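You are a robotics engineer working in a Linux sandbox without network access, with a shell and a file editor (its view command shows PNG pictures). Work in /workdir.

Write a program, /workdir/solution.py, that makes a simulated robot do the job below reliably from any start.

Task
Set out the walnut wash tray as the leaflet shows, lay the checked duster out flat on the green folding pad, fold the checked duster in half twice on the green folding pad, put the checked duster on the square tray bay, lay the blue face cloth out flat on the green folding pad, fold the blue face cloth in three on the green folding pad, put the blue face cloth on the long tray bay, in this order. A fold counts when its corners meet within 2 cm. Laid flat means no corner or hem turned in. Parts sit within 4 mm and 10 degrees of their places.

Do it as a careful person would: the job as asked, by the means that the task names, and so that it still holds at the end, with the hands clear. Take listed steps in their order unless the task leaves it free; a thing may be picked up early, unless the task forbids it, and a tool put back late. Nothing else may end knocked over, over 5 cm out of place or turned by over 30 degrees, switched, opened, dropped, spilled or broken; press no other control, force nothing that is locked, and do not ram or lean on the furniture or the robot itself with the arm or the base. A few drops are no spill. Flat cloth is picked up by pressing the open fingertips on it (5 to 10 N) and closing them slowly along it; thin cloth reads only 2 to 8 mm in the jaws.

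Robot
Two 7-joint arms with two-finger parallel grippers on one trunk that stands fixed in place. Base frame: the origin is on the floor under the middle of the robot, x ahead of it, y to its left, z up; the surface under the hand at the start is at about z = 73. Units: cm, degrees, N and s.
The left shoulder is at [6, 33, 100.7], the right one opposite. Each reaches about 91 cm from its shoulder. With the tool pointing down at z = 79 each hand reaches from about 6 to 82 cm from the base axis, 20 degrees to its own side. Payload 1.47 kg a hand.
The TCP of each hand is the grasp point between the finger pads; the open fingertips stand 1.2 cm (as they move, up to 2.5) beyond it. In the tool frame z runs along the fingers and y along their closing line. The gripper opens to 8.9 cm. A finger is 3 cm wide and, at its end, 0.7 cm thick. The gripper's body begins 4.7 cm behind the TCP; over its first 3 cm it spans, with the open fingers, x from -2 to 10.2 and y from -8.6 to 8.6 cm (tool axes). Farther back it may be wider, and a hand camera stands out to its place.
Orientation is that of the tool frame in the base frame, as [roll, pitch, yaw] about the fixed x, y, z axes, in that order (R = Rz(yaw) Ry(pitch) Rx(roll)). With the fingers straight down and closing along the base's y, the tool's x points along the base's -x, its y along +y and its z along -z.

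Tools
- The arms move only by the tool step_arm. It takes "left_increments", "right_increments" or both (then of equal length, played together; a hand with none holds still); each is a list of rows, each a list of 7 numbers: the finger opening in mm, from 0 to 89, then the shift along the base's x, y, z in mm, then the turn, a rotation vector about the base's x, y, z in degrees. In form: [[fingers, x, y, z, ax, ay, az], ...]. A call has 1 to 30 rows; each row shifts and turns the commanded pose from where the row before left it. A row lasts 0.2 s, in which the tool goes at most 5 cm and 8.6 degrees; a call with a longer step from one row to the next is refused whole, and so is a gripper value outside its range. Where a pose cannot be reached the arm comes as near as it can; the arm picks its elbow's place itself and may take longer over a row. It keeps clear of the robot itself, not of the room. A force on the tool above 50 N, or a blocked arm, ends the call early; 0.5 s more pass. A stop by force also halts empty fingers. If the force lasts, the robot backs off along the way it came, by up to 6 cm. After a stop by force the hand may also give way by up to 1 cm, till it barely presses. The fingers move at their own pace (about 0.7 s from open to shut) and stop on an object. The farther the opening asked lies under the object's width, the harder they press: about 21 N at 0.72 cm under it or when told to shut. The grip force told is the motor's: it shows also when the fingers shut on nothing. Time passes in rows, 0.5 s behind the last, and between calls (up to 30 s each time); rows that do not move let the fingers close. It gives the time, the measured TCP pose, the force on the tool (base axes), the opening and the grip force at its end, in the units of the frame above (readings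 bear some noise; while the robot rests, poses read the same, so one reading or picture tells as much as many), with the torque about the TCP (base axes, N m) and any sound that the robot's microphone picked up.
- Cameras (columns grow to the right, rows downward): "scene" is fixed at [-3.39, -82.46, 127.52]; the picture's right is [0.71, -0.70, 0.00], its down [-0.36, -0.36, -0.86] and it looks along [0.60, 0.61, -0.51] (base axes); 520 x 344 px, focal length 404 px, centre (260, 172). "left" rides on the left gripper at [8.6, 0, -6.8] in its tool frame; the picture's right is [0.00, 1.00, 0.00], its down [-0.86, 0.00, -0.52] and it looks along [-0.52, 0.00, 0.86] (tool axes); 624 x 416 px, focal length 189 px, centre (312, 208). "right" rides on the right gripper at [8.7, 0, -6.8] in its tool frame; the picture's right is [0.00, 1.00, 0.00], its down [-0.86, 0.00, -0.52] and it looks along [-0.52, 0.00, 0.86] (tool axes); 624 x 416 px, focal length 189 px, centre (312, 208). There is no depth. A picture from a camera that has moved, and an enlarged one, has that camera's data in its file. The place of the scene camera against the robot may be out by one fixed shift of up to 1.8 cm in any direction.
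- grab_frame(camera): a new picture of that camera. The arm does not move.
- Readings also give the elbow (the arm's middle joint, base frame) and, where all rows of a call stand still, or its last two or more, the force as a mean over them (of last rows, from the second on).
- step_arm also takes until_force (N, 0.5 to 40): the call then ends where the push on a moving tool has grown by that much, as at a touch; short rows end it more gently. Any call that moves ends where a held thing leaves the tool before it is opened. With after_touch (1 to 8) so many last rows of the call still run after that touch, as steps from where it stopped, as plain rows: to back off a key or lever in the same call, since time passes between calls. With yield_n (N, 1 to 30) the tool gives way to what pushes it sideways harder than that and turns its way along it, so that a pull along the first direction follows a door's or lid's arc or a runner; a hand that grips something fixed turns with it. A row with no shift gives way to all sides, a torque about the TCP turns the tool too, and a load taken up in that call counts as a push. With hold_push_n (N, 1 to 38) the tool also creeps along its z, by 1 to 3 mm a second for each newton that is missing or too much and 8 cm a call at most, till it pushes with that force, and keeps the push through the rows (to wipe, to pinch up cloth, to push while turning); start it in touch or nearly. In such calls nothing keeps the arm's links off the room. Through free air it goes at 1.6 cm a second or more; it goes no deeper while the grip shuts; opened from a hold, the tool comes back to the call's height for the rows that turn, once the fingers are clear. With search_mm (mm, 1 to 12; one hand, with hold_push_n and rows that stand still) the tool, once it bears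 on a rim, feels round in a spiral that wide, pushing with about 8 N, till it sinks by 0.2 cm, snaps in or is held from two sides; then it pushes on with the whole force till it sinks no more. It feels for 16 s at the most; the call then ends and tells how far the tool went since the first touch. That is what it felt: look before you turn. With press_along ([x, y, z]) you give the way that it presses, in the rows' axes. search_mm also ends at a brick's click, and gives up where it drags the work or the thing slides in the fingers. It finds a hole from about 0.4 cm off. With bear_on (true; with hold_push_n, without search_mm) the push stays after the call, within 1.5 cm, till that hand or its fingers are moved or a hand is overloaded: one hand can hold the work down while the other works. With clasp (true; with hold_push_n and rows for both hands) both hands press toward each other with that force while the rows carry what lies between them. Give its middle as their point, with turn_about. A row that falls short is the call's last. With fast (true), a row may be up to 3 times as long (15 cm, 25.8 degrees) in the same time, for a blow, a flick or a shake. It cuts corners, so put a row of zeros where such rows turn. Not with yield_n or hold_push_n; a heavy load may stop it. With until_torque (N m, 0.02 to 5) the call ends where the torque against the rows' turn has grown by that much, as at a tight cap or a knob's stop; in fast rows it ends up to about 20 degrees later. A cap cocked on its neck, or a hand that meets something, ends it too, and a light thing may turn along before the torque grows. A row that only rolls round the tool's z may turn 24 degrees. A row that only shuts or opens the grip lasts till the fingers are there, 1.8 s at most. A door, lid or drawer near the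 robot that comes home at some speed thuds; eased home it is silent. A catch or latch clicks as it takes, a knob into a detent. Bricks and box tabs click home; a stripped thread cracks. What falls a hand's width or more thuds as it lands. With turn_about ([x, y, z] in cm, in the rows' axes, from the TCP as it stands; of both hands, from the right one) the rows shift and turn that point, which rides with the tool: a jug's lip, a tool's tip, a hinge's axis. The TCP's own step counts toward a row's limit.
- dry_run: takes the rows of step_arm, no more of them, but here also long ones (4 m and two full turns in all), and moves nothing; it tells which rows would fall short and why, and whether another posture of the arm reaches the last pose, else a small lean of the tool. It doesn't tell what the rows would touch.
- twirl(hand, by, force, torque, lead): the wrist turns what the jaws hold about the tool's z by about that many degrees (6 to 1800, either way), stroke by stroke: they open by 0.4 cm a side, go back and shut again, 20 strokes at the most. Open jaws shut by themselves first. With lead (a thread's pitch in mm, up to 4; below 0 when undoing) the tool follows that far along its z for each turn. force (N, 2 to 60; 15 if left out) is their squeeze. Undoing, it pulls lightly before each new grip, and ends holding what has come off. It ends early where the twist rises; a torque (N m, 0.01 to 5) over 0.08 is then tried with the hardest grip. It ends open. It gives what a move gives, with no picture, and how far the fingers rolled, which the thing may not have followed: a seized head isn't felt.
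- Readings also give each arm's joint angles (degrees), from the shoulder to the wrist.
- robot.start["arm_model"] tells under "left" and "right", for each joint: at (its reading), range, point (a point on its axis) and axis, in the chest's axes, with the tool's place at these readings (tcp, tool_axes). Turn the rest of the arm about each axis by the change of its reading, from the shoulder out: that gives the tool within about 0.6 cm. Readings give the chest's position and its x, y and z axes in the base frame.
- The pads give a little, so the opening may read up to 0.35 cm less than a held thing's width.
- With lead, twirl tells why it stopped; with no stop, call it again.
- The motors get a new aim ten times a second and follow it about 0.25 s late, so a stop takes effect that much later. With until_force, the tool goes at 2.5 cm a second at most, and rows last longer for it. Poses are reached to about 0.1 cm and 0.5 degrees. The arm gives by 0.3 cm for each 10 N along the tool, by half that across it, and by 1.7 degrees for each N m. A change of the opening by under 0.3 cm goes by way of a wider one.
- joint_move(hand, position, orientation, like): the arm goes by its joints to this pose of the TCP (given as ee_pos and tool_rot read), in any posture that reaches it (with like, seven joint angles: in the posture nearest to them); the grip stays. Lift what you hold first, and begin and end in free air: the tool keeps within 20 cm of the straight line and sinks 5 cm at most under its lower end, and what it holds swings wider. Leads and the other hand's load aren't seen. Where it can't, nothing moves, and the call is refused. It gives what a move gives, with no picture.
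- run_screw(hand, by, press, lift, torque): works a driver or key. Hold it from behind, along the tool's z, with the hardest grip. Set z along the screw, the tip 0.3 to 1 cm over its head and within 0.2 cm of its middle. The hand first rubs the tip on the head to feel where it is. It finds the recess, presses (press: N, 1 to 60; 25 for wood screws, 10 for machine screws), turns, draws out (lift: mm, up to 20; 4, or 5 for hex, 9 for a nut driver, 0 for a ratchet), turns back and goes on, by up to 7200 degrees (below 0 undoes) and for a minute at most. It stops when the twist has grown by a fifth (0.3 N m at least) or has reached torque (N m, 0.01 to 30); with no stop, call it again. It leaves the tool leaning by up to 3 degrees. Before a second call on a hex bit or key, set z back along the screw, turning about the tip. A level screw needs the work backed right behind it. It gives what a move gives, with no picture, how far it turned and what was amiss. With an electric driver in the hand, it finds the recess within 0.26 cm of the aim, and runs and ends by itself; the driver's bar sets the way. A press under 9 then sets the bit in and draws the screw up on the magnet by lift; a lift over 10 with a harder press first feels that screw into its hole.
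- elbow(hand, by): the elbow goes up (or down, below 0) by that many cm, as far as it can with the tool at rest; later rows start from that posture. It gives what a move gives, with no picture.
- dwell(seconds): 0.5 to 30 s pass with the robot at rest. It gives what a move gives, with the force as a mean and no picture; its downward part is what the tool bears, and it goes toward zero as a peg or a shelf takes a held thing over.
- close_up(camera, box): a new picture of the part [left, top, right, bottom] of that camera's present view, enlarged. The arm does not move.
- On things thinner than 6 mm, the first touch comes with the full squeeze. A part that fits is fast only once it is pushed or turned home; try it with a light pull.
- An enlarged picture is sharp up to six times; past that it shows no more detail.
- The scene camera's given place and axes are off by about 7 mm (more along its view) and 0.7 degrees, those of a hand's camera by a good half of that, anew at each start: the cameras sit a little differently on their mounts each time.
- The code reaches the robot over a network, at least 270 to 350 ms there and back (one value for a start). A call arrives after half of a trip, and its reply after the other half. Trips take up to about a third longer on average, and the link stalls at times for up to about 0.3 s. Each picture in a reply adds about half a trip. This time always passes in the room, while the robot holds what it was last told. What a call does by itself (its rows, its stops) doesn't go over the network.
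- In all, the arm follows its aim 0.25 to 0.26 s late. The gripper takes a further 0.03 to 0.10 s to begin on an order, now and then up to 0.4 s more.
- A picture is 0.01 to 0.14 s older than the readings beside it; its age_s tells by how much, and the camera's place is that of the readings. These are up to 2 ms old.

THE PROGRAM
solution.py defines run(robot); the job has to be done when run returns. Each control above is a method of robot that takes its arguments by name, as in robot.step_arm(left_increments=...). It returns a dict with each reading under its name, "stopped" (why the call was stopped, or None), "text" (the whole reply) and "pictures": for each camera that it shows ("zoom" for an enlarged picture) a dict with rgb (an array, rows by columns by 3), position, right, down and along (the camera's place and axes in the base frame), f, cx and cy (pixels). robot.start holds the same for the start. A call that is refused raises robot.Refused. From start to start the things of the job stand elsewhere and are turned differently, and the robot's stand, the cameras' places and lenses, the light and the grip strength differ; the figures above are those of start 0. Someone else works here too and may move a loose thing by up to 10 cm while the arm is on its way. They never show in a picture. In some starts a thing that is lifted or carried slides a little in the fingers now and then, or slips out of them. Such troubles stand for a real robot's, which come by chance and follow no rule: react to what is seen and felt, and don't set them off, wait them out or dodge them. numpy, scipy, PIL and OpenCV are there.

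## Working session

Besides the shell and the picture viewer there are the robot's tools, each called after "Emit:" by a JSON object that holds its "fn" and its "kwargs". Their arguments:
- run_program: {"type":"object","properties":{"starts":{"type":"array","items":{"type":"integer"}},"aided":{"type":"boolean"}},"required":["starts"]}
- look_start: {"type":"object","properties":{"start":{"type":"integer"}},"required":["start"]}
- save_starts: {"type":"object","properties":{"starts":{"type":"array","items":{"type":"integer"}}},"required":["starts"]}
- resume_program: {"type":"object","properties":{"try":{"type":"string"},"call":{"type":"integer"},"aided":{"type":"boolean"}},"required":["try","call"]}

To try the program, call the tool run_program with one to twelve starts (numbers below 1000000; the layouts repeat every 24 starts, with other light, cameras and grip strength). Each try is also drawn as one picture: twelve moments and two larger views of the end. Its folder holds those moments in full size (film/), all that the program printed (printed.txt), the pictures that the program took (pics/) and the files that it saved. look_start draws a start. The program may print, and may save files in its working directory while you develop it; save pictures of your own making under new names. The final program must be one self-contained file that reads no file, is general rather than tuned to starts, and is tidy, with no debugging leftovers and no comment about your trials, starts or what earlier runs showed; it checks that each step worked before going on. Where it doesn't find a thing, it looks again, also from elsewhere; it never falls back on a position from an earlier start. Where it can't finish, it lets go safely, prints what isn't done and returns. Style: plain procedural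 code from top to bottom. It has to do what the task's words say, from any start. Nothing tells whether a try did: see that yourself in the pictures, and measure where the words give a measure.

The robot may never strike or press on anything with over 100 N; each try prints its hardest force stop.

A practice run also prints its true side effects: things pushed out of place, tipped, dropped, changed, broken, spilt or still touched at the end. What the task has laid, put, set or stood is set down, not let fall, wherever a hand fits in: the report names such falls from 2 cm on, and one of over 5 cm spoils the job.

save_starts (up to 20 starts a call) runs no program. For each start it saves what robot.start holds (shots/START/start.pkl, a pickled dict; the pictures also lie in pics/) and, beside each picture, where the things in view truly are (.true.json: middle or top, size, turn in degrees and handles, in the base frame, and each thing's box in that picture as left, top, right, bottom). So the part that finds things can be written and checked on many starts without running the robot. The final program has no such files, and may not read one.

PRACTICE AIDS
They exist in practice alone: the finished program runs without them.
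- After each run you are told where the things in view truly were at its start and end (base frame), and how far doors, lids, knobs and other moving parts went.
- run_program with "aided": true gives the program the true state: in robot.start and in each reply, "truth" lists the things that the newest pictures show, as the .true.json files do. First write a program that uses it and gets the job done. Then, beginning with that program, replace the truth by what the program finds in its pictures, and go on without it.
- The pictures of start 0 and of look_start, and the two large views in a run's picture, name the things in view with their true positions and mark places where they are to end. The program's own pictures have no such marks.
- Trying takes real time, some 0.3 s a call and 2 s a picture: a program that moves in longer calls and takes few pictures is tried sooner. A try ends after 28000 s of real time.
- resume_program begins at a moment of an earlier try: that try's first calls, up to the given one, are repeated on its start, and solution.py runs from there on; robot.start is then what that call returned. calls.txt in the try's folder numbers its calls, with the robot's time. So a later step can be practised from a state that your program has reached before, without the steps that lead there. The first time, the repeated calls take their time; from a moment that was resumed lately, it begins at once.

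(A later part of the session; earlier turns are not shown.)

```bash
cd /workdir && cat src/c_cloth.py
```

```text
# ---------------------------------------------------------------- seeing cloth

DUSTER, FACE_CLOTH = 'checked duster', 'blue face cloth'
CLOTH_SIZE = {DUSTER: 28.0, FACE_CLOTH: 26.0}
FLAT_SIDES = {DUSTER: (27.6, 27.8), FACE_CLOTH: (24.7, 25.7)}
CLOTH_Z = PAD_Z + 0.2
BITE = 3.2      # so much of a hem is taken between the jaws
LEAD = 1.5 * AHEAD


def cloth_mask(pic, cloth, where=True):
    red, blue, green = hues(pic)
    if cloth == DUSTER:
        mask = (red > 0.12) & (blue > 0.02 - 0.25 * red) & (red > blue)
    else:
        mask = (blue > 0.1) & (red < -0.1) & (red > -0.4 - 2 * blue)
    mask &= (pic['rgb'].max(2) > 35) & where
    found = patches(cv2.morphologyEx(mask.astype(np.uint8), cv2.MORPH_CLOSE, np.ones((5, 5), np.uint8)), 150)
    return found[0] if found else None


def outline(pic, cloth, z=CLOTH_Z):
    """The cloth's outline on the table, anticlockwise with a point every millimetre, or None."""
    ground = on_plane(pic, all_pixels(pic), z) - state['pad'][:2]
    mask = cloth_mask(pic, cloth, (abs(ground[..., 0] - 3) < 28) & (abs(ground[..., 1]) < 60))
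    if mask is None:
        return None
    line = gaussian_filter1d(on_plane(pic, border(mask), z), 1.0, axis=0, mode='wrap')
    if cross(line, np.roll(line, -1, 0)).sum() < 0:
        line = line[::-1]
    line = np.vstack([line, line[:1]])
    run = np.r_[0, np.cumsum(np.linalg.norm(np.diff(line, axis=0), axis=1))]
    return np.stack([np.interp(np.arange(0, run[-1], 0.1), run, line[:, k]) for k in range(2)], 1)


def area(line):
    return cross(line, np.roll(line, -1, 0)).sum() / 2


def straight_line(points):
    """A point on the best line through the points, its direction, and their scatter about it."""
    middle = points.mean(0)
    _, spread, ways = np.linalg.svd(points - middle, full_matrices=False)
    return middle, ways[0], spread[1] / math.sqrt(len(points))


def corners(line):
    """The outline's convex corners, each with a 'flaw' that is small for a true corner of the cloth."""
    count, found = len(line), []
    before, after = line - np.roll(line, 15, 0), np.roll(line, -15, 0) - line
    turn = np.degrees(np.arctan2(cross(before, after), (before * after).sum(1)))
    for i in np.nonzero(turn > 40)[0]:
        if turn[i] < turn[(i + np.arange(-15, 16)) % count].max():
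            continue
        (m0, back, r0), (m1, on, r1) = [straight_line(line[(i + way * np.arange(5, 35)) % count]) for way in (-1, 1)]
        back, on = back * np.sign(back @ (m0 - line[i])), on * np.sign(on @ (m1 - line[i]))
        if abs(cross(back, on)) < 0.3:
            continue
        point = m0 + back * cross(m1 - m0, on) / cross(back, on)
        angle = math.degrees(math.acos(back @ on))
        flaw = abs(angle - 90) / 20 + max(r0, r1) / 0.12 + norm(point - line[i]) / 0.6
        found.append(dict(index=i, point=point, back=back, on=on, angle=angle, flaw=flaw))
    return found


def quadrangle(line):
    """The four corners, anticlockwise, in which the outline's straightened sides meet."""
    box = cv2.boxPoints(cv2.minAreaRect(line.astype(np.float32))).astype(float)
    if area(box) < 0:
        box = box[::-1]
    ends = [int(np.argmin(np.linalg.norm(line - corner, axis=1))) for corner in box]
    sides = []
    for first, last in zip(ends, np.roll(ends, -1)):
        count = (last - first) % len(line)
        if count < 20:
            return box
        sides.append(straight_line(line[(first + np.arange(count // 10, count - count // 10)) % len(line)]))
    points = []
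    for (m0, d0, _), (m1, d1, _) in zip(sides[-1:] + sides[:-1], sides):
        if abs(cross(d0, d1)) < 0.5:
            return box
        points.append(m0 + d0 * cross(m1 - m0, d1) / cross(d0, d1))
    return np.array(points)


def side_lengths(quad):
    return np.linalg.norm(np.roll(quad, -1, 0) - quad, axis=1)


def corner_gaps(line, quad):
    return np.array([np.linalg.norm(line - corner, axis=1).min() for corner in quad])


def hems(quad):
    """Each side's two ends and its outward normal."""
    return [(np.array([first, last]), -left_of(unit(last - first))) for first, last in zip(quad, np.roll(quad, -1, 0))]


def hem_facing(quad, way):
    return max(hems(quad), key=lambda hem: hem[1] @ way)


def depth_in(line, point):
    return cv2.pointPolygonTest(line.astype(np.float32), (float(point[0]), float(point[1])), True)


def work_place():
    return np.array([max(state['pad'][0], 42), state['pad'][1]])


def look_at(cloth, point, z=CLOTH_Z, half=21):
    """Both hands draw back, and the cloth's outline is taken from over the point."""
    hand = 'left' if point[1] > state['pad'][1] - 15 else 'right'
    view = viewpoint(at(point - 2 * AHEAD, PAD_Z), 15 + 1.1 * half, 180)
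    move({hand: goal(at(place(hand), view[0][2])), OTHER[hand]: park(OTHER[hand])}, {hand: view})
    for h in HANDS:
        tidy_posture(h, 80)
    line = outline(close_up(hand, at(point, PAD_Z), half), cloth, z)
    if line is not None:  # DEV
        q = quadrangle(line); p = state['pad'][:2]; log('LOOK area', round(area(line)), 'sides', side_lengths(q).round(1), 'gaps', corner_gaps(line, q).round(1), 'mid', (q.mean(0) - p).round(1), 'K', [(*(k['point'] - p).round().astype(int).tolist(), round(k['angle']), round(float(k['flaw']), 1)) for k in corners(line)])  # DEV
        t = state['truth'].get(cloth)  # DEV
        if t: log('TRUE', (np.array(t['corners']) - at(p, PAD_Z)).round(1), 'top', round(t['top_z'] - PAD_Z, 1))  # DEV
    return line


def find_cloth(cloth, shift=(0, 0)):
    """The cloth's outline from straight above. It is looked for first at the shift from the pad, then all over the table."""
    for shift in (shift, (2, 26), (16, 30), (0, 0), (-4, -32), (18, 0), (4, 48)):
        point = state['pad'][:2] + shift
        for _ in range(3):
            line = look_at(cloth, point)
            if line is None or area(line) < 40:
                break
            if abs(line - point).max() < 19:
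                return line
            point = (line.min(0) + line.max(0)) / 2
        else:
            return line
    raise Trouble('the %s was not found' % cloth)


# ---------------------------------------------------------------- handling cloth

def holds_cloth(*hands):
    return all(jaws(hand) > 0.07 for hand in hands)


def tips(hand, point, height, yaw, lean=(0, 0), slant=0):
    """A goal with the fingertips so high over the point. The hand slants across its closing line as asked, or as its reach needs."""
    poses = []
    for extra in sorted(range(-56, 57, 2), key=lambda extra: abs(extra - slant)):
        attitude = np.r_[yaw, lean + extra * direction(yaw)]
        frame = tool_axes(attitude)
        poses.append((at(point, PAD_Z + height + 1.5 * abs(frame[2, 0])) - TIP * frame[:, 2], attitude))
        if stretch(hand, *poses[-1]) < LONGEST:
            break
    tcp, attitude = min(poses, key=lambda pose: stretch(hand, *pose))
    return goal(tcp, yaw, attitude[1:])


def with_grip(goals, grip):
    return {hand: (*rest, grip) for hand, (*rest, _) in goals.items()}


def shifted(shift, hands=HANDS):
    return {hand: goal(aim(hand) + shift) for hand in hands}


def approach(pose, opening):
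    """Brings the fingertips just over the cloth. pose(height) gives the hands' goals. If two hands must turn far, the left goes first."""
    high = with_grip(pose(17), opening)
    for hand in HANDS:
        if hand not in high and state['grip'][hand] > 5 and norm(place(hand) - park(hand)[0]) > 5:
            move({hand: park(hand)})
    if len(high) > 1 and sum(abs(high[h][1] - OUTWARD[h]) for h in HANDS) > 60:
        move({**high, 'right': goal([high['right'][0][0], *place('right')[1:]], min(high['right'][1], 270))})
    else:
        move(high)
    for hand in high:
        tidy_posture(hand)
    move(high, pose(7), pose(0.7))


def scooping(goals, opening, outward, depth):
    """The goals for jaws that are open at an edge, whose outward normal is given for each hand: the inner finger stands
    at the goal, on cloth that is so deep, and the hand is tipped so that the outer finger scrapes the pad."""
    tilt = math.asin(min(10 * depth / max(opening, 1), 0.15))
    return {h: goal(point + at(outward[h] * (opening / 20 + TIP * math.sin(tilt)), TIP * (math.cos(tilt) - 1)),
                    yaw, lean - math.degrees(tilt) * outward[h], opening) for h, (point, yaw, lean, _) in goals.items() if h in outward}


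def pinch(pose, opening, outward=None, depth=0):
    """Presses the open fingertips on the cloth and closes them along it; a hand that catches nothing tries again.
    At an edge the inner finger stays put, while the outer one sweeps in."""
    hands = list(pose(0))
    for wider, push in ((0, 7), (7, 9), (14, 9)):
        sweep = {h: outward[h] if outward and (depth or not wider) else np.zeros(2) for h in hands}
        approach(lambda height: scooping(pose(height), opening + wider, sweep, depth), opening + wider)
        move({**shifted(0, hands), 'rows': 3}, *[scooping(pose(0.7), gap, sweep, depth) for gap in np.linspace(opening + wider, 0, 10)[1:]],
             {'rows': 1}, hold_push_n=push)
        tell('pinched')  # DEV
        hands = [h for h in hands if not holds_cloth(h)]
        if not hands:
            return
        log('MISS', hands)  # DEV
        move(shifted(2 * UP, hands))
    raise Trouble('the cloth was not caught')


def splay_for(span):
    """How far each of two hands has to lean outward when their fingertips are so close."""
    return 2.9 * (15 + 5 * any(flip % 360 for flip in state['flip'].values()) - span)


def abreast(middle, height, span, angle=90, lean=(0, 0), splay=0):
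    """Goals for both hands side by side, the left hand at that angle from the right one; with no span, for the right alone."""
    way, splay = direction(angle), max(splay, splay_for(span)) if span else 0
    return {h: tips(h, middle + SIDE[h] * span / 2 * way, height, OUTWARD[h] + angle - 90 + state['flip'][h],
                    np.asarray(lean) - SIDE[h] * splay * way) for h in (HANDS if span else ['right'])}


def stand_abreast(ends, prefer=90, flip=360):
    """The middle, span and angle for a hand at each end. A wrist that is short of range is turned on by the flip."""
    middle, span, angle = np.mean(ends, 0), norm(ends[1] - ends[0]), nearest_turn(heading(ends[1] - ends[0]), prefer, 180)
    state['flip'] = {}
    for h in HANDS:
        point, yaw = middle + SIDE[h] * span / 2 * direction(angle), OUTWARD[h] + angle - 90
        state['flip'][h] = next((-SIDE[h] * by for by in (0, flip) if in_range(h, point, yaw - SIDE[h] * by)), -SIDE[h] * 180)
    return middle, span, angle


def draw_down(pose, end, ahead, hang, drag=3):
    """Legs that lay hanging cloth down by drawing it along. pose(place, height) gives the hands' goals."""
    return [pose(end - (hang + drag + 2) * ahead, hang + 4), {**pose(end - (hang + drag) * ahead, hang + 0.5), 'step': 2.5},
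            {**pose(end - 2 * ahead, 2.5), 'step': 3}]


def let_go(hands, ahead, opening=45):
    """Opens the jaws while the hands go on a little, so that the rear fingers leave the cloth in place, and lifts them."""
    move({**with_grip(shifted(at(ahead * opening / 25, 0), hands), opening), 'rows': 5, 'ease': True},
         shifted(at(ahead * opening / 25, 9), hands))


def shake(hands):
    move(*[shifted(at(shift * AHEAD, 0), hands) for shift in (2.2, -2.2, 2.2, -2.2, 0)], {'rows': 5})


def shake_out(hand):
    """Jerks the hand up and down and to and fro, to loosen a tangle."""
    jerks = [(0, -100), (0, 100)] * 2 + [(60, 0), (-120, 0), (120, 0), (-120, 0), (60, 0)] + [(0, 0)] * 8
    keep(state['robot'].step_arm(fast=True, **{hand + '_increments': [[0, x, 0, z, 0, 0, 0] for x, z in jerks]}))


def draw_taut():
    """The hands go apart until the hem between them is straight. Returns the span at which to hold it."""
    if not holds_cloth(*HANDS):
        raise Trouble('a corner slipped')
    move({**{h: goal(place(h) + [0, 4 * SIDE[h], 0]) for h in HANDS}, 'rows': 13}, until_force=2.5)
    tell('taut')  # DEV
    return norm(place('left') - place('right')) - 0.6


def move_anyhow(*legs):
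    try:
        move(*legs)
    except Trouble:
        pass


def lift_clear(hands):
    move_anyhow({**{h: goal(grip=89 if place(h)[2] > 82 else 35) for h in hands}, 'rows': 4})
    move_anyhow({h: goal(at(place(h), max(place(h)[2], 90))) for h in hands})
    for hand in hands:
        move_anyhow({hand: park(hand)})
        tidy_posture(hand)


def put_down_anyhow():
    """After a mishap: lowers whatever cloth is held, onto the pad if it hangs high, lets go and lifts the hands clear."""
    holders = [h for h in HANDS if state['grip'][h] < 5 and holds_cloth(h)]
    if any(place(h)[2] > 86 for h in holders):
        if len(holders) == 1:
            lift_clear([OTHER[holders[0]]])
        middle, span = work_place(), 20 * (len(holders) - 1)
        move_anyhow({h: goal(at(place(h), max(place(h)[2], 104))) for h in holders},
                    *[{h: tips(h, middle + [x, SIDE[h] * span / 2], height, OUTWARD[h]) for h in holders} for x, height in ((-10, 28), (8, 2))])
    if holders:
        move_anyhow({h: goal(at(place(h), min(place(h)[2], 78.5))) for h in holders})
    lift_clear(HANDS)


# ---------------------------------------------------------------- laying cloth out flat

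def hanging_place():
    return np.array([min(state['pad'][0] - 3, 42), state['pad'][1], 122.0])


def inward(hand, lean):
    return 0, -SIDE[hand] * lean


def pick_up_heap(line):
    """A hand takes the heap near its outermost lobe, or in the tray well clear of the parts, and holds it up over the pad.
    Returns that hand."""
    pad, hand = state['pad'][:2], 'left' if line[:, 1].mean() > state['pad'][1] - 15 else 'right'
    reach = np.linalg.norm(line - line.mean(0), axis=1) - 100 * (line[:, 0] < max(pad[0] - PAD_HALF, 27))
    lobe = line[np.argmax(reach)]
    way = unit(line[np.linalg.norm(line - lobe, axis=1) < 6].mean(0) - lobe)
    spot, opening = lobe + 4 * way, 60
    yaw = yaw_to_close_along(hand, spot, left_of(way), 180 + 45 * SIDE[hand])
    if max(abs(spot - state['tray'][:2])) < TRAY_HALF + 4:
        spot, opening, yaw = line[line[:, 0] < line[:, 0].min() + 10].mean(0) + AHEAD, 45, 180
    pinch(lambda height: {hand: tips(hand, spot, height, yaw)}, opening)
    move({hand: goal(at(spot, 104 if hand == 'left' else 114))}, {hand: goal(hanging_place(), OUTWARD[hand], inward(hand, 35))})
    shake_out(hand)
    return hand


def lowest_pixel(pic, cloth, top):
    """The lowest point in the picture of the cloth that hangs from the top."""
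    ray = rays(pic, all_pixels(pic))
    mask = cloth_mask(pic, cloth, abs(pic['position'][0] + ray[..., 0] * (top[1] - pic['position'][1]) / ray[..., 1] - top[0]) < 16)
    if mask is None:
        raise Trouble('the hanging cloth is not seen')
    slope = ray[mask, 2] / np.abs(ray[mask, 1])
    return all_pixels(pic)[mask][slope < slope.min() + 1.5 / pic['f']].mean(0)


def take_lowest_point(hand, cloth, deeper):
< truncated lines 332-434 >
...a h: place(h)[2])
    span, middle = norm(place('left') - place('right')), at(state['pad'][:2] + [4, 0], 105)
    apart = span * np.array([0, 0.33 * SIDE[low], -0.3])
    move({low: goal(middle + apart, lean=inward(low, 50)), OTHER[low]: goal(middle - apart, lean=inward(OTHER[low], 30))})
    span = take_apex(cloth, span - 2)
    if span > 1.05 * CLOTH_SIZE[cloth]:
        span = take_apex(cloth, span)
    return lay_from_hem(cloth, span, AHEAD)


def best_hem(cloth, line):
    """The ends and the outward normal of the straight edge that looks most like a whole hem, or None.
    Hems at the sides, which are awkward for two hands, count for less."""
    size, best = CLOTH_SIZE[cloth], None
    for first, last in itertools.permutations(corners(line), 2):
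        ends = np.array([first['point'], last['point']])
        length, way = norm(ends[1] - ends[0]), unit(ends[1] - ends[0])
        between = np.roll(line, -first['index'], 0)[:(last['index'] - first['index']) % len(line)]
        bow = np.abs(cross(between - ends[0], way)).max()
        flaw = min(first['flaw'], 4) + min(last['flaw'], 4) + bow + 0.6 * abs(length - size) + 1.5 * abs(way @ AHEAD)
        if 0.65 * size < length < 1.08 * size and bow < 2.5 and min(first['flaw'], last['flaw']) < 3 and (best is None or flaw < best[0]):
            best = flaw, ends, -left_of(way)
    log('hem', best and (round(float(best[0]), 1), (best[1] - state['pad'][:2]).round().tolist()))  # DEV
    return best and best[1:]


def lay_again(cloth, line, ends, normal, face):
    """Takes the cloth up by the ends of a hem and lays it out again, with face -1 the other way up. Returns the direction of laying."""
    way = unit(ends[1] - ends[0])
    spots = [next((end + sign * way * inset for inset in np.arange(1.8, 6, 0.3)
                   if depth_in(line, end + sign * way * inset - 3.6 * normal) > 1.2), end + sign * way * 6) - BITE * normal
             for end, sign in zip(ends, (1, -1))]
    middle, span, angle = stand_abreast(spots, 90 - 20 * np.sign(np.mean(ends, 0)[1]), 180)
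    pinch(lambda height: abreast(middle, height, span, angle), 45, dict.fromkeys(HANDS, normal))
    move(abreast(middle - 2 * normal, 4, span, angle))
    if not holds_cloth(*HANDS):
        raise Trouble('the hem was not caught')
    move(*[abreast(hanging_place()[:2], CLOTH_SIZE[cloth] + 2, span, turned) for turned in np.linspace(angle, 90, 4)])
    log('span', span)  # DEV
    return lay_from_hem(cloth, draw_taut(), face * AHEAD * np.sign(direction(angle - 90) @ normal))


def draw_smooth(cloth, line, way):
    """Presses the fingertips on the ends of the hem that faces that way and draws the cloth along, which smooths what trails."""
    spots, normal = hem_facing(quadrangle(line), way)
    spots = [next((spot - back * normal for back in np.arange(0, 4, 0.1) if depth_in(line, spot - back * normal) > 1.9), spot)
             for spot in drawn_in(spots, 2.4)]
    middle, span, angle = stand_abreast(spots)
    end = state['pad'][:2] + way * np.clip((middle - state['pad'][:2]) @ way + 3, CLOTH_SIZE[cloth] / 2 - 0.6, PAD_HALF - 2.9)
    lean = -AHEAD * np.clip(2.5 * (36 - end[0]), 0, 22)
    approach(lambda height: abreast(middle, height, span, angle, lean), 0)
    move({**shifted(0), 'rows': 3}, {**abreast(end, 0.7, span + 0.6, 90, lean), 'step': 0.6}, hold_push_n=5)
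    move(shifted(8 * UP))


def fits(line, length, width, slack):
    """Whether the outline is a rectangle of that size, with whole corners."""
    quad = quadrangle(line)
    sides = side_lengths(quad)
    misfit = min(abs(np.roll(sides, k) - [length, width, length, width]).max() for k in (0, 1))
    return misfit < slack and corner_gaps(line, quad).max() < slack


def lay_flat(cloth, line):
    """Works on the cloth until its outline is whole, on the pad. Returns the outline."""
    ahead, before, face, worth_drawing = AHEAD, 0, 1, []
    for _ in range(50):
        covered, on_the_pad = area(line) / np.prod(FLAT_SIDES[cloth]), abs(line - state['pad'][:2]).max() < PAD_HALF + 0.5
        if fits(line, *FLAT_SIDES[cloth], 0.7) and covered > 0.97 and on_the_pad:
            return line
        if state['reading']['clock'] > state['limit'] + 120 * (covered < 0.955): return line  # DEV
        try:
            if worth_drawing and covered > worth_drawing.pop(0):
                ahead = -ahead
                log('SMOOTH', 'd')  # DEV
                draw_smooth(cloth, line, ahead)
            else:
                hem = covered > max(0.53, min(before + 0.03, 0.8)) and best_hem(cloth, line)
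                before, face, worth_drawing = covered if hem else 0, -face if hem else face, []
                log(('RELAY' if face > 0 else 'VRELAY') if hem else 'HEAP')  # DEV
                ahead = lay_again(cloth, line, *hem, face) if hem else lay_from_heap(cloth, line)
                worth_drawing = [0.86, 0.95, 0.965]
        except Trouble as trouble:
            log('TROUBLE', trouble)  # DEV
            put_down_anyhow()
        line = find_cloth(cloth)
    raise Trouble('the %s would not lie flat' % cloth)


# ---------------------------------------------------------------- folding, and into the tray

def fold_line(line, ahead, share):
    """The ends of the line across the cloth that lies at this share of its length in that direction."""
    quad = quadrangle(line)
    rear, front = hem_facing(quad, -ahead)[0], hem_facing(quad, ahead)[0][::-1]
    return rear + (front - rear) * share


def drawn_in(ends, by):
    way = unit(ends[1] - ends[0])
    return ends + [by * way, -by * way]


def lift_by_line(spots, hang, prefer):
    """Both hands pinch the cloth at the spots and lift it. Returns their middle, span and angle."""
    middle, span, angle = stand_abreast(spots, prefer, 180)
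    pinch(lambda height: abreast(middle, height, span, angle), 48)
    move({**abreast(middle, hang, span, angle), 'step': 2})
    if not holds_cloth(*HANDS):
        raise Trouble('the fold was not caught')
    return middle, span, angle


def lay_crease(pose, end, ahead, level=1.05, tilt=40):
    """Tips the held crease forward onto the cloth's level and slides the fingers off it. pose(place, height, lean) gives the goals."""
    down = pose(end, level, -tilt * ahead)
    move({**down, 'step': 1})
    move({**with_grip(shifted(0, down), 22), 'rows': 4, 'ease': True}, {**shifted(at(3 * ahead, 3), down), 'step': 1.5},
         pose(end + 3 * ahead, 12))


def crosswise():
    """The hands' angle for a hem that runs away from the robot: the hand on the pad's side is the near one."""
    return 0 if state['pad'][1] < 0 else 180


def folding_way():
    """The face cloth is folded towards the robot's middle."""
    return LEFT if state['pad'][1] < 0 else -LEFT


def book(point, height, span, closed, last):
    """Goals for the hands as they close like a book, by that angle; point is the place of the first hand once they have.
    The last hand goes a little further ahead, as its half has to go round the outside of the second crease."""
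    gap, turn = 3.5, math.radians(closed)
    bend = gap * math.pi / 2
    apart = (span - bend) * math.cos(turn) + bend * np.sinc(turn / math.pi)
    lean = max(2.9 * (15 + closed / 45 - apart), 0)
    return {h: tips(h, point + (SIDE[last] * gap + SIDE[h] * apart) / 2 * LEFT + (h == last) * closed / 90 * LEAD, height,
                    OUTWARD[h] - SIDE[h] * closed, inward(h, lean)) for h in HANDS}


def fold_in_four(cloth, line):
    """The cloth is lifted by its middle line and laid down in half. The hands keep hold of that crease,
    close like a book to bring its two halves face to face, and lay these down one upon the other."""
    hang, pad = CLOTH_SIZE[cloth] / 2 - 2.2, state['pad']
    end = np.array([max(pad[0] + 2, 44), pad[1]])
    span = lift_by_line(drawn_in(fold_line(line, AHEAD, 0.5), 6.3), hang + 2, 90)[1]
    move(*draw_down(lambda point, height: abreast(point, height, span), end, AHEAD, hang, 2),
         {**abreast(end, 1, span), 'step': 1}, {'rows': 3}, {**abreast(end - 7 * AHEAD, hang, span), 'step': 2})
    last = 'left' if pad[1] > 0 else 'right'
    first, ahead = OTHER[last], -SIDE[last] * LEFT
    end = np.array([max(pad[0] - 4, 42), pad[1]]) + 3 * ahead
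    opened, shut = end - 5 * AHEAD - 3 * ahead, end - (hang + 4) * ahead
    move({**book(opened, hang + 5, span, 0, last), 'step': 2},
         *[{**book(opened + (shut - opened) * closed / 90, hang + 5, span, closed, last), 'rows': 3} for closed in range(15, 91, 15)], {'rows': 4})
    if not holds_cloth(*HANDS):
        raise Trouble('the crease slipped')
    move(*draw_down(lambda point, height: book(point, height, span, 90, last), end, ahead, hang, 2)[1:])
    move({first: book(end, 1.05, span, 90, last)[first], last: book(end, 2.2, span, 90, last)[last], 'step': 1})
    move({first: goal(grip=22), 'rows': 4, 'ease': True}, {**shifted(at(3 * ahead, 3), [first]), 'step': 1.5},
         shifted(at(4 * ahead, 14), [first]), {first: park(first)})
    move({last: tips(last, end + LEAD - 1.5 * ahead, 2.6, 180), 'step': 1})
    lay_crease(lambda point, height, lean=(0, 0): {last: tips(last, point, height, 180, lean)}, end + LEAD, ahead, 1.8)


def cloth_end(hand, cloth, start, ahead):
    """The last point of the cloth on the pad, going from the start in that direction."""
    pic = picture(hand)
    mask, points = cloth_mask(pic, cloth), np.array([at(start + way * ahead, CLOTH_Z) for way in np.arange(4, 18, 0.1)])
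    covered = [] if mask is None else points[sample(pic, mask.astype(float), points) > 0.5]
    if not len(covered):
        raise Trouble('the far hem is not seen')
    return covered[-1, :2]


def fold_in_three(cloth, line):
    """The cloth is lifted a third of the way along, and that crease is laid on the far hem: three layers in one move."""
    ahead = folding_way()
    middle, span, first_angle = lift_by_line(drawn_in(fold_line(line, ahead, 1 / 3), 1.8), CLOTH_SIZE[cloth] / 3 - 1.7, crosswise())
    way = direction(first_angle)
    ahead = left_of(way) * np.sign(left_of(way) @ ahead)
    far = {h: cloth_end(h, cloth, middle + SIDE[h] * (span / 2 - 2) * way, ahead) for h in HANDS}
    log('far hem', [round(float((far[h] - middle) @ ahead), 1) for h in HANDS])  # DEV
    end, angle = (far['left'] + far['right']) / 2 - 1.9 * ahead, nearest_turn(heading(far['left'] - far['right']), first_angle, 360)

    def pose(point, height, lean=(0, 0)):
        return abreast(point, height, span, angle, lean)

    move(*[{**pose(end - back * ahead, height, -lean * ahead), 'step': 1.5} for back, height, lean in ((4.9, 6.5, 0), (1.5, 4.8, 5), (0.2, 2.8, 20))])
    lay_crease(pose, end, ahead)
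    move({h: goal(place(h) + [0, 12 * SIDE[h], 3]) for h in HANDS})


def bay_middle(bay):
    return placed(state['tray'], [(bay[0] + bay[1]) / 2, (bay[2] + bay[3]) / 2])


def draw_into_square_bay(cloth, line):
    """The right hand lifts the duster's second crease and leads it round a bend and over the tray's rim, the hems trailing."""
    ends, normal = hem_facing(quadrangle(line), -AHEAD)
    first, ahead = ends.mean(0) - 2.5 * normal, direction(state['tray'][2] - 90)
    last = bay_middle(SQUARE_BAY) + 4.8 * ahead
    turns = np.linspace(heading(normal) % 360, state['tray'][2] + 270, 7)
    bend = np.array([9.3 * direction(turn) - 8.5 * left_of(direction(turn)) for turn in turns])
    bend += first - bend[0]
    bend += normal * max((bend[-1] - last) @ left_of(ahead), 0)

    def pose(point, height, lean=(0, 0), turn=turns[-1]):
        return {'right': tips('right', point, height, turn - 90, lean)}

    pinch(lambda height: pose(first, height, turn=turns[0]), 40, {'right': normal}, 0.5)
    move(*[{**pose(point, 4.5, turn=turn), 'step': 1.2} for point, turn in zip([first, *bend], [turns[0], *turns])])
    if not holds_cloth('right'):
        raise Trouble('the %s was not caught' % cloth)
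    view(10)  # DEV
    move({**pose(last - 14 * ahead, 5.5), 'step': 1.5}, {**pose(last - 2 * ahead, 5.5), 'step': 1.5})
    lay_crease(pose, last, ahead, 1.5, 30)


def facing(middle, height, span, angle, lean, aside, slant):
    """Goals for the hands facing each other, the right hand at that angle from the left one, each set aside and leaning outward.
    The left one slants, to keep its wrist from under the right arm."""
    way, yaw = direction(angle), nearest_turn(angle + 90, 135, 180)
    return {h: tips(h, middle - SIDE[h] * span / 2 * way + aside[h] * left_of(way), height, yaw, SIDE[h] * lean[h] * way,
                    -slant * (h == 'left')) for h in HANDS}


def sling_into_long_bay(cloth, line):
    """The hands take the strip by its two ends, near the lower crease where the layers stand apart, and carry it sagging between them.
    If the bay is far for the left hand, that takes its end further left and stops as near as it can."""
    bite, off, trial = state['sling']
    edges = {h: hem_facing(quadrangle(line), -SIDE[h] * AHEAD) for h in HANDS}
    spots = [ends.mean(0) - bite * normal for ends, normal in edges.values()]
    middle, span, angle = np.mean(spots, 0), norm(spots[1] - spots[0]), heading(spots[1] - spots[0])
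    slack, usual = 0.9 * span, -off * folding_way()[1]
    for short in np.arange(0, 20, 0.3):
        shift, aside = min(short, 1.3), {'left': min(usual + max(short - 1.3, 0), 2.2), 'right': usual}
        swing = max(short - shift - aside['left'] + usual, 0)
        end, turn = bay_middle(LONG_BAY) + [-shift, shift + swing / 2], state['tray'][2] - math.degrees(swing / span)
        lean = {'left': 7 + 4 * shift + 2 * swing, 'right': 15}
        point, yaw, tilt, _ = facing(end, 1.2, span, turn, lean, aside, 32)['left']
        if stretch('left', point, np.r_[yaw, tilt]) < LONGEST + 1.5:
            break
    log('short of the bay', short, tilt, aside['left'], swing)  # DEV
    if trial: end, turn = np.array([work_place()[0], middle[1]]), 0  # DEV
    pinch(lambda height: facing(middle, height, span, angle, dict.fromkeys(HANDS, 0), aside, 0), 10 * bite + 15,
          {h: normal for h, (_, normal) in edges.items()}, 0.35)
    peek(HANDS)  # DEV

    def pose(part, height, apart):
        if trial: part = 0  # DEV
        return facing(middle + part * (end - middle), height, apart, angle + part * (turn - angle), lean, aside, 32 * part)

    move({**pose(0, 0.25 * span, slack), 'step': 1.2}, {**pose(0, 15, slack), 'step': 2.5})
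    view(11); tell('lifted')  # DEV
    if not holds_cloth(*HANDS):
        raise Trouble('the %s was not caught' % cloth)
    move(*[{**pose(part, 15, slack), 'step': 2.5} for part in (0.3, 0.6, 0.8, 1)])
    move({**pose(1, 0.3 * span + 1, slack), 'step': 2}, {**pose(1, 1.2, span), 'step': 1})
    move({**with_grip(pose(1, 1.5, span + 2.4), 30), 'rows': 5, 'ease': True}, {**pose(1, 4.5, span + 4), 'step': 2})
    move({'right': goal(place('right') + [0, -10, 16])})
    move({'left': goal(place('left') + [2, 12, 8])}, {'left': goal(at(work_place() - 6 * LEFT, 98), lean=(0, 0))}, {'left': park('left')})
```

```bash
cd /workdir && sed -n 328,440p src/c_cloth.py; cat src/x_exp9.py; cat dev/mm.py; cat dev/tr.py; cat dev/pk.py
```

```text
    return all_pixels(pic)[mask][slope < slope.min() + 1.5 / pic['f']].mean(0)


def take_lowest_point(hand, cloth, deeper):
    """The hand takes the lowest point of the cloth that hangs from the other. Returns the hanging length."""
    side, top = SIDE[hand], place(OTHER[hand])
    attitude = OUTWARD[hand], inward(hand, 70)
    move({hand: goal([top[0], top[1] + 22 * side, 98], *attitude, 89)})
    pic = picture(hand)
    ray = rays(pic, lowest_pixel(pic, cloth, top))
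    height = max(pic['position'][2] + ray[2] * (top[1] - pic['position'][1]) / ray[1] + 5.5, 91)
    pics = []
    for shift in (-7, 7):
        move({hand: goal([top[0] + shift, top[1] + 15 * side, height])})
        pics.append(picture(hand))
    tip = triangulate(pics, [lowest_pixel(pic, cloth, top) for pic in pics])
    log('tip', tip, 'len', norm(tip - top))  # DEV
    if norm((tip - top)[:2]) > 16 or not 9 < top[2] - tip[2] < 42:
        raise Trouble('the lowest point of the cloth is not clear')
    fingers = axes(hand)[:, 2]
    spot = tip + (0.7 + 0.6 * deeper) * UP + (deeper - 0.5) * fingers
    move({hand: goal(spot - 8 * fingers, grip=80)}, {hand: goal(spot), 'step': 3}, {hand: goal(grip=0), 'rows': 5})
    tell('took')  # DEV
    return norm(tip - top)


def hand_over(hand):
    """The hand that holds the low end goes up, while the other comes down and lets go."""
    giver, start, top = OTHER[hand], place(hand), hanging_place()
    span, legs = 0.85 * norm(start - place(giver)), []
    for part, angle in ((0.5, 55), (1, 110)):
        point = start + (top - start) * part
        apart = span * np.array([0, SIDE[giver] * math.sin(math.radians(angle)), math.cos(math.radians(angle))])
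        legs.append({hand: goal(point, lean=inward(hand, 70 - 35 * part)), 'step': 4,
                     giver: goal(point + apart, lean=inward(giver, 35))})
    move(*legs)
    move({giver: goal(grip=70), 'rows': 3}, {giver: goal(place(giver) + [0, 6 * SIDE[giver], 2])})
    shake_out(hand)


def take_opposite_corners(cloth, holder):
    """The hands take the lowest point in turn, until the cloth hangs at the length of its diagonal."""
    hand, taken, missed = OTHER[holder], 0, 0
    while missed < 3:
        if not holds_cloth(OTHER[hand]):
            raise Trouble('the cloth is not in the jaws')
        length = take_lowest_point(hand, cloth, 1.5 * missed)
        if not holds_cloth(hand):
            missed += 1
            move({hand: goal(grip=89), 'rows': 3}, {hand: goal(place(hand) + [0, 9 * SIDE[hand], 2])})
            continue
        taken, missed = taken + 1, 0
        if (taken > 1 and length > 1.05 * CLOTH_SIZE[cloth]) or taken == 4:
            return
        hand_over(hand)
        hand = OTHER[hand]
    raise Trouble('no corner was caught')


def take_apex(cloth, span):
    """Lays the cloth as a triangle from its diagonal, and the right hand goes over to the apex. Returns the taut span."""
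    pad, size = state['pad'][:2], CLOTH_SIZE[cloth]
    end = np.array([max(pad[0] - 12, 33), pad[1]])
    move(*draw_down(lambda xy, height: abreast(xy, height, span, splay=20), end, -AHEAD, 0.6 * size, 4),
         {**abreast(end, 0.5, span, splay=20), 'step': 2})
    move({'right': goal(grip=40), 'rows': 3}, {'right': goal(place('right') + [0, -3, 8])})
    for inset, opening in ((2.0, 45), (2.8, 55), (3.5, 60)):
        move({'right': viewpoint(at(pad + [1, -6], PAD_Z), 32, OUTWARD['right'], 15)})
        line = outline(close_up('right', at(pad + [1, 0], PAD_Z), 20), cloth)
        found = [] if line is None else corners(line)
        log('apex', [(*(k['point'] - pad).round().astype(int).tolist(), round(k['angle']), round(float(k['flaw']), 1), round(norm(k['point'] - place('left')[:2]))) for k in found])  # DEV
        found = [k for k in found if norm(k['point'] - place('left')[:2]) > 0.6 * size]
        if not found or not holds_cloth('left'):
            raise Trouble('no corner shows')
        apex = max(found, key=lambda k: k['point'][0] - 2 * k['flaw'])
        spot = line[apex['index']] + inset * (apex['on'] + apex['back'])
        yaw = yaw_to_close_along('right', spot, apex['back'], 90)
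        pinch(lambda height: {'right': tips('right', spot, height, yaw)}, opening)
        move(shifted(at(unit(place('left')[:2] - spot), 3), ['right']))
        if jaws('right') > 0.12:
            break
        let_go(['right'], 0 * AHEAD)
    else:
        raise Trouble('the corner was not caught')
    span = norm(place('left') - place('right'))
    move(shifted(10 * UP), abreast(hanging_place()[:2], size + 6, span))
    return draw_taut()


def lay_from_hem(cloth, span, ahead):
    """Lays out the cloth that hangs from two neighbouring corners."""
    hang = CLOTH_SIZE[cloth] - BITE
    end = np.maximum(work_place() + ahead * (hang - CLOTH_SIZE[cloth] / 2 + 3), [29, -np.inf])
    move(abreast(hanging_place()[:2], hang + 7, span))
    shake(HANDS)
    if not holds_cloth(*HANDS):
        raise Trouble('a corner slipped')
    move(*draw_down(lambda xy, height: abreast(xy, height, span), end, ahead, hang), {**abreast(end, 0.5, span), 'step': 1})
    let_go(HANDS, ahead)
    return ahead


def lay_from_heap(cloth, line):
    """Finds two neighbouring corners of the heap and lays the cloth out from them. Returns the direction of laying."""
    state['flip'] = {hand: 0 for hand in HANDS}
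    take_opposite_corners(cloth, pick_up_heap(line))
    low = min(HANDS, key=lambda h: place(h)[2])
    span, middle = norm(place('left') - place('right')), at(state['pad'][:2] + [4, 0], 105)
    apart = span * np.array([0, 0.33 * SIDE[low], -0.3])
    move({low: goal(middle + apart, lean=inward(low, 50)), OTHER[low]: goal(middle - apart, lean=inward(OTHER[low], 30))})
    span = take_apex(cloth, span - 2)
    if span > 1.05 * CLOTH_SIZE[cloth]:
        span = take_apex(cloth, span)
LAY={0: [44.28, 13.46, 100.36, 39.15, -24.67, 106.24], 1: [42.33, 18.68, 101.1, 35.23, -60.4, 101.43], 2: [43.9, 34.62, 105.88, 40.7, -53.02, 106.68], 3: [36.87, 13.17, 107.6, 33.26, -62.38, 98.76], 4: [43.78, 15.01, 105.75, 40.8, -21.86, 107.69], 5: [47.48, 15.26, 97.05, 35.02, -60.63, 101.34], 6: [43.8, 14.95, 99.72, 45.74, -28.57, 103.9], 7: [41.11, 21.31, 105.96, 46.68, -64.76, 99.88], 8: [47.51, 27.54, 101.84, 46.99, -64.39, 105.39], 9: [49.18, 11.56, 97.78, 33.22, -62.4, 101.9], 10: [39.55, 24.02, 104.21, 54.38, -8.93, 99.73], 11: [39.86, 23.5, 103.84, 44.79, -11.66, 104.46], 12: [56.92, 31.8, 99.68, 61.31, -19.17, 97.56], 13: [49.37, 20.31, 97.17, 35.26, -60.37, 105.53], 14: [41.62, 20.23, 104.04, 44.39, -67.52, 103.49], 15: [44.69, 38.35, 101.82, 50.25, -59.56, 100.51], 16: [49.24, 33.67, 97.41, 45.59, -8.03, 102.76], 17: [42.21, 19.03, 101.82, 47.09, -28.04, 102.4], 18: [48.66, 21.99, 97.19, 47.34, -63.94, 100.98], 19: [47.95, 32.76, 102.8, 38.91, -55.88, 104.99], 20: [45.0, 10.72, 98.35, 43.37, -28.65, 102.9], 21: [42.51, 18.3, 106.47, 35.38, -60.23, 101.67], 22: [38.8, 25.25, 105.68, 59.81, -21.16, 97.55], 23: [47.71, 23.99, 97.42, 49.21, -22.22, 98.74]}
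def layout():
    v=np.array(state['robot'].start['left_ee_pos']+state['robot'].start['right_ee_pos']); return min(LAY,key=lambda k:np.linalg.norm(v-LAY[k]))
def peek(hands=('left',)):
    for h in hands: close_up(h, place(h)+2*axes(h)[:,2], 4.5)


def view(half=15):
    """test only: the scene camera's view of the low hands"""
    pic=state['robot'].start['pictures']['scene']; pic={k:np.array(v,float) for k,v in pic.items() if k in('position','right','down','along','f','cx','cy')}
    low=[place(h) for h in HANDS if state['grip'][h]<5] or [place('right')]
    p=np.mean(low,0); p[2]=(p[2]+73)/2; c=project(pic,p); r=half*pic['f']/((p-pic['position'])@pic['along']); sz=np.array([1.5*r,r]); c=np.clip(c,sz,[520,344]-sz)
    keep(state['robot'].close_up(camera='scene',box=[int(v) for v in np.r_[c-sz,c+sz]]))


def scene(p,half):
    pic=state['robot'].start['pictures']['scene']; pic={k:np.array(v,float) for k,v in pic.items() if k in('position','right','down','along','f','cx','cy')}
    c=project(pic,p); r=half*pic['f']/((p-pic['position'])@pic['along']); sz=np.array([1.5*r,r]); c=np.clip(c,sz,[520,344]-sz)
    keep(state['robot'].close_up(camera='scene',box=[int(v) for v in np.r_[c-sz,c+sz]]))
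def attempt(f,*a):
    try: f(*a)
    except Exception as e:
        import traceback; log('TROUBLE', e, traceback.format_exc()[-300:].replace('\n','|')); put_down_anyhow()
def blue(k,j):
    cloth=FACE_CLOTH; state['limit']=state['reading']['clock']+190
    line=lay_flat(cloth,find_cloth(cloth,(0,0) if j else (14,30))); log('FOLD')
    fold_in_three(cloth,line); line=find_cloth(cloth)
    trial=j==0 and state['reading']['clock']<380
    state['sling']=(*SLING[(k+j)%2],trial); log('SLING',state['sling'])
    sling_into_long_bay(cloth,line)
    if not trial:
        state['done']=1; look_at(cloth,bay_middle(LONG_BAY),74.2,16); scene(at(bay_middle(LONG_BAY)-10*AHEAD,74.5),6)
def run(robot):
    begin(robot)
    k=STARTS.index(layout())
    try:
        get_ready(); find_tray(); tell('ready')
        for j in range(2):
            if 'done' not in state: log('BLUE'); attempt(blue,k,j)
    except Exception as e:
        import traceback; log(traceback.format_exc()[-500:])
    tell('end'); pickle.dump(state['replies'],open('log.pkl','wb'))
STARTS=[0,12,4,5,10,6,2,3,7,15,22,9]
SLING=[(3.2,1.7),(4.2,1.7)]
#!/usr/bin/env python3
"""mm.py cols scale run:idx,idx,a-b ...   (indices count the pngs of a run; negative from the end)"""
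import sys,glob,os
sys.path.insert(0,'/workdir/dev')
from mont import mont
out='/workdir/dev/m.png'
if os.path.exists(out): os.remove(out)
fs=[]
for a in sys.argv[3:]:
    if a.endswith('.png'):
        if os.path.exists(a): fs.append(a)
        continue
    run,ix=a.split(':'); r,s=run.split('/')
    F=sorted(glob.glob(f'/workdir/runs/{int(r):03d}_start{s}/pics/*.png'),key=lambda f:(int(os.path.basename(f).split('_')[0]),f))
    for i in ix.split(','):
        if '~' in i: a,b=i.split('~'); fs+=F[int(a):int(b) if b else None]
        elif -len(F)<=int(i)<len(F): fs.append(F[int(i)])
mont(fs,out,int(sys.argv[1]),float(sys.argv[2]))
"""tr.py run start t0 t1"""
import pickle,sys,numpy as np,re
run,s,t0,t1=sys.argv[1:5]
R=pickle.load(open(f'/workdir/runs/{int(run):03d}_start{s}/log.pkl','rb'))
I=lambda v:','.join('%d'%round(x) for x in v)
for r in R:
    if 'left_ee_pos' in r and float(t0)<=r['clock']<=float(t1):
        m=re.search(r'\(row \d+: [^)]*\)?[^)]*\)',r.get('text',''))
        print('%.0f'%r['clock'],*[f"{h[0].upper()} {I(r[h+'_ee_pos'])} w{r[h+'_width']:.1f} F{I(r[h+'_wrist_force'])} q[{I(r[h+'_joint angles'])}] e{I(r[h+'_elbow'])} |" for h in('left','right')],(r.get('stopped') or '')[:40],m.group(0)[:50] if m else '')
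"""pk.py run D|B start... : prints mm.py args for the fold's pictures"""
import sys,re
run,which=sys.argv[1:3]
for s in sys.argv[3:]:
    T=open(f'/workdir/runs/{int(run):03d}_start{s}/log.txt').read().split('BLUE')[which=='B']
    T=T[T.rfind('FOLD'):]; n=[int(x)-1 for x in re.findall(r'#(\d+) LOOK',T)]
    if len(n)<2: continue
    a,b=n[0],n[-1]
    print(f'{run}/{s}:'+','.join(map(str,[a+1,a+2,b-1,b,b+1] if which=='D' else [a+1,a+2,b,b+1])),end=' ')
```

```bash
cd /workdir && ls runs | tail -5; ls runs/*22* | head -30; for s in 22 5 3; do echo "=== $s"; cat runs/022*/*start_$s/log.txt 2>/dev/null | cut -c1-220; done
```

```text
022_start4
022_start5
022_start6
022_start7
022_start9
runs/012_start22:
calls.txt
film
film.png
log.pkl
log.txt
pics
printed.txt
solution.py

runs/015_start22:
calls.txt
film
film.png
log.pkl
log.txt
pics
printed.txt
solution.py

runs/020_start22:
calls.txt
film
film.png
log.pkl
log.txt
pics
printed.txt
solution.py

=== 22
=== 5
=== 3
```

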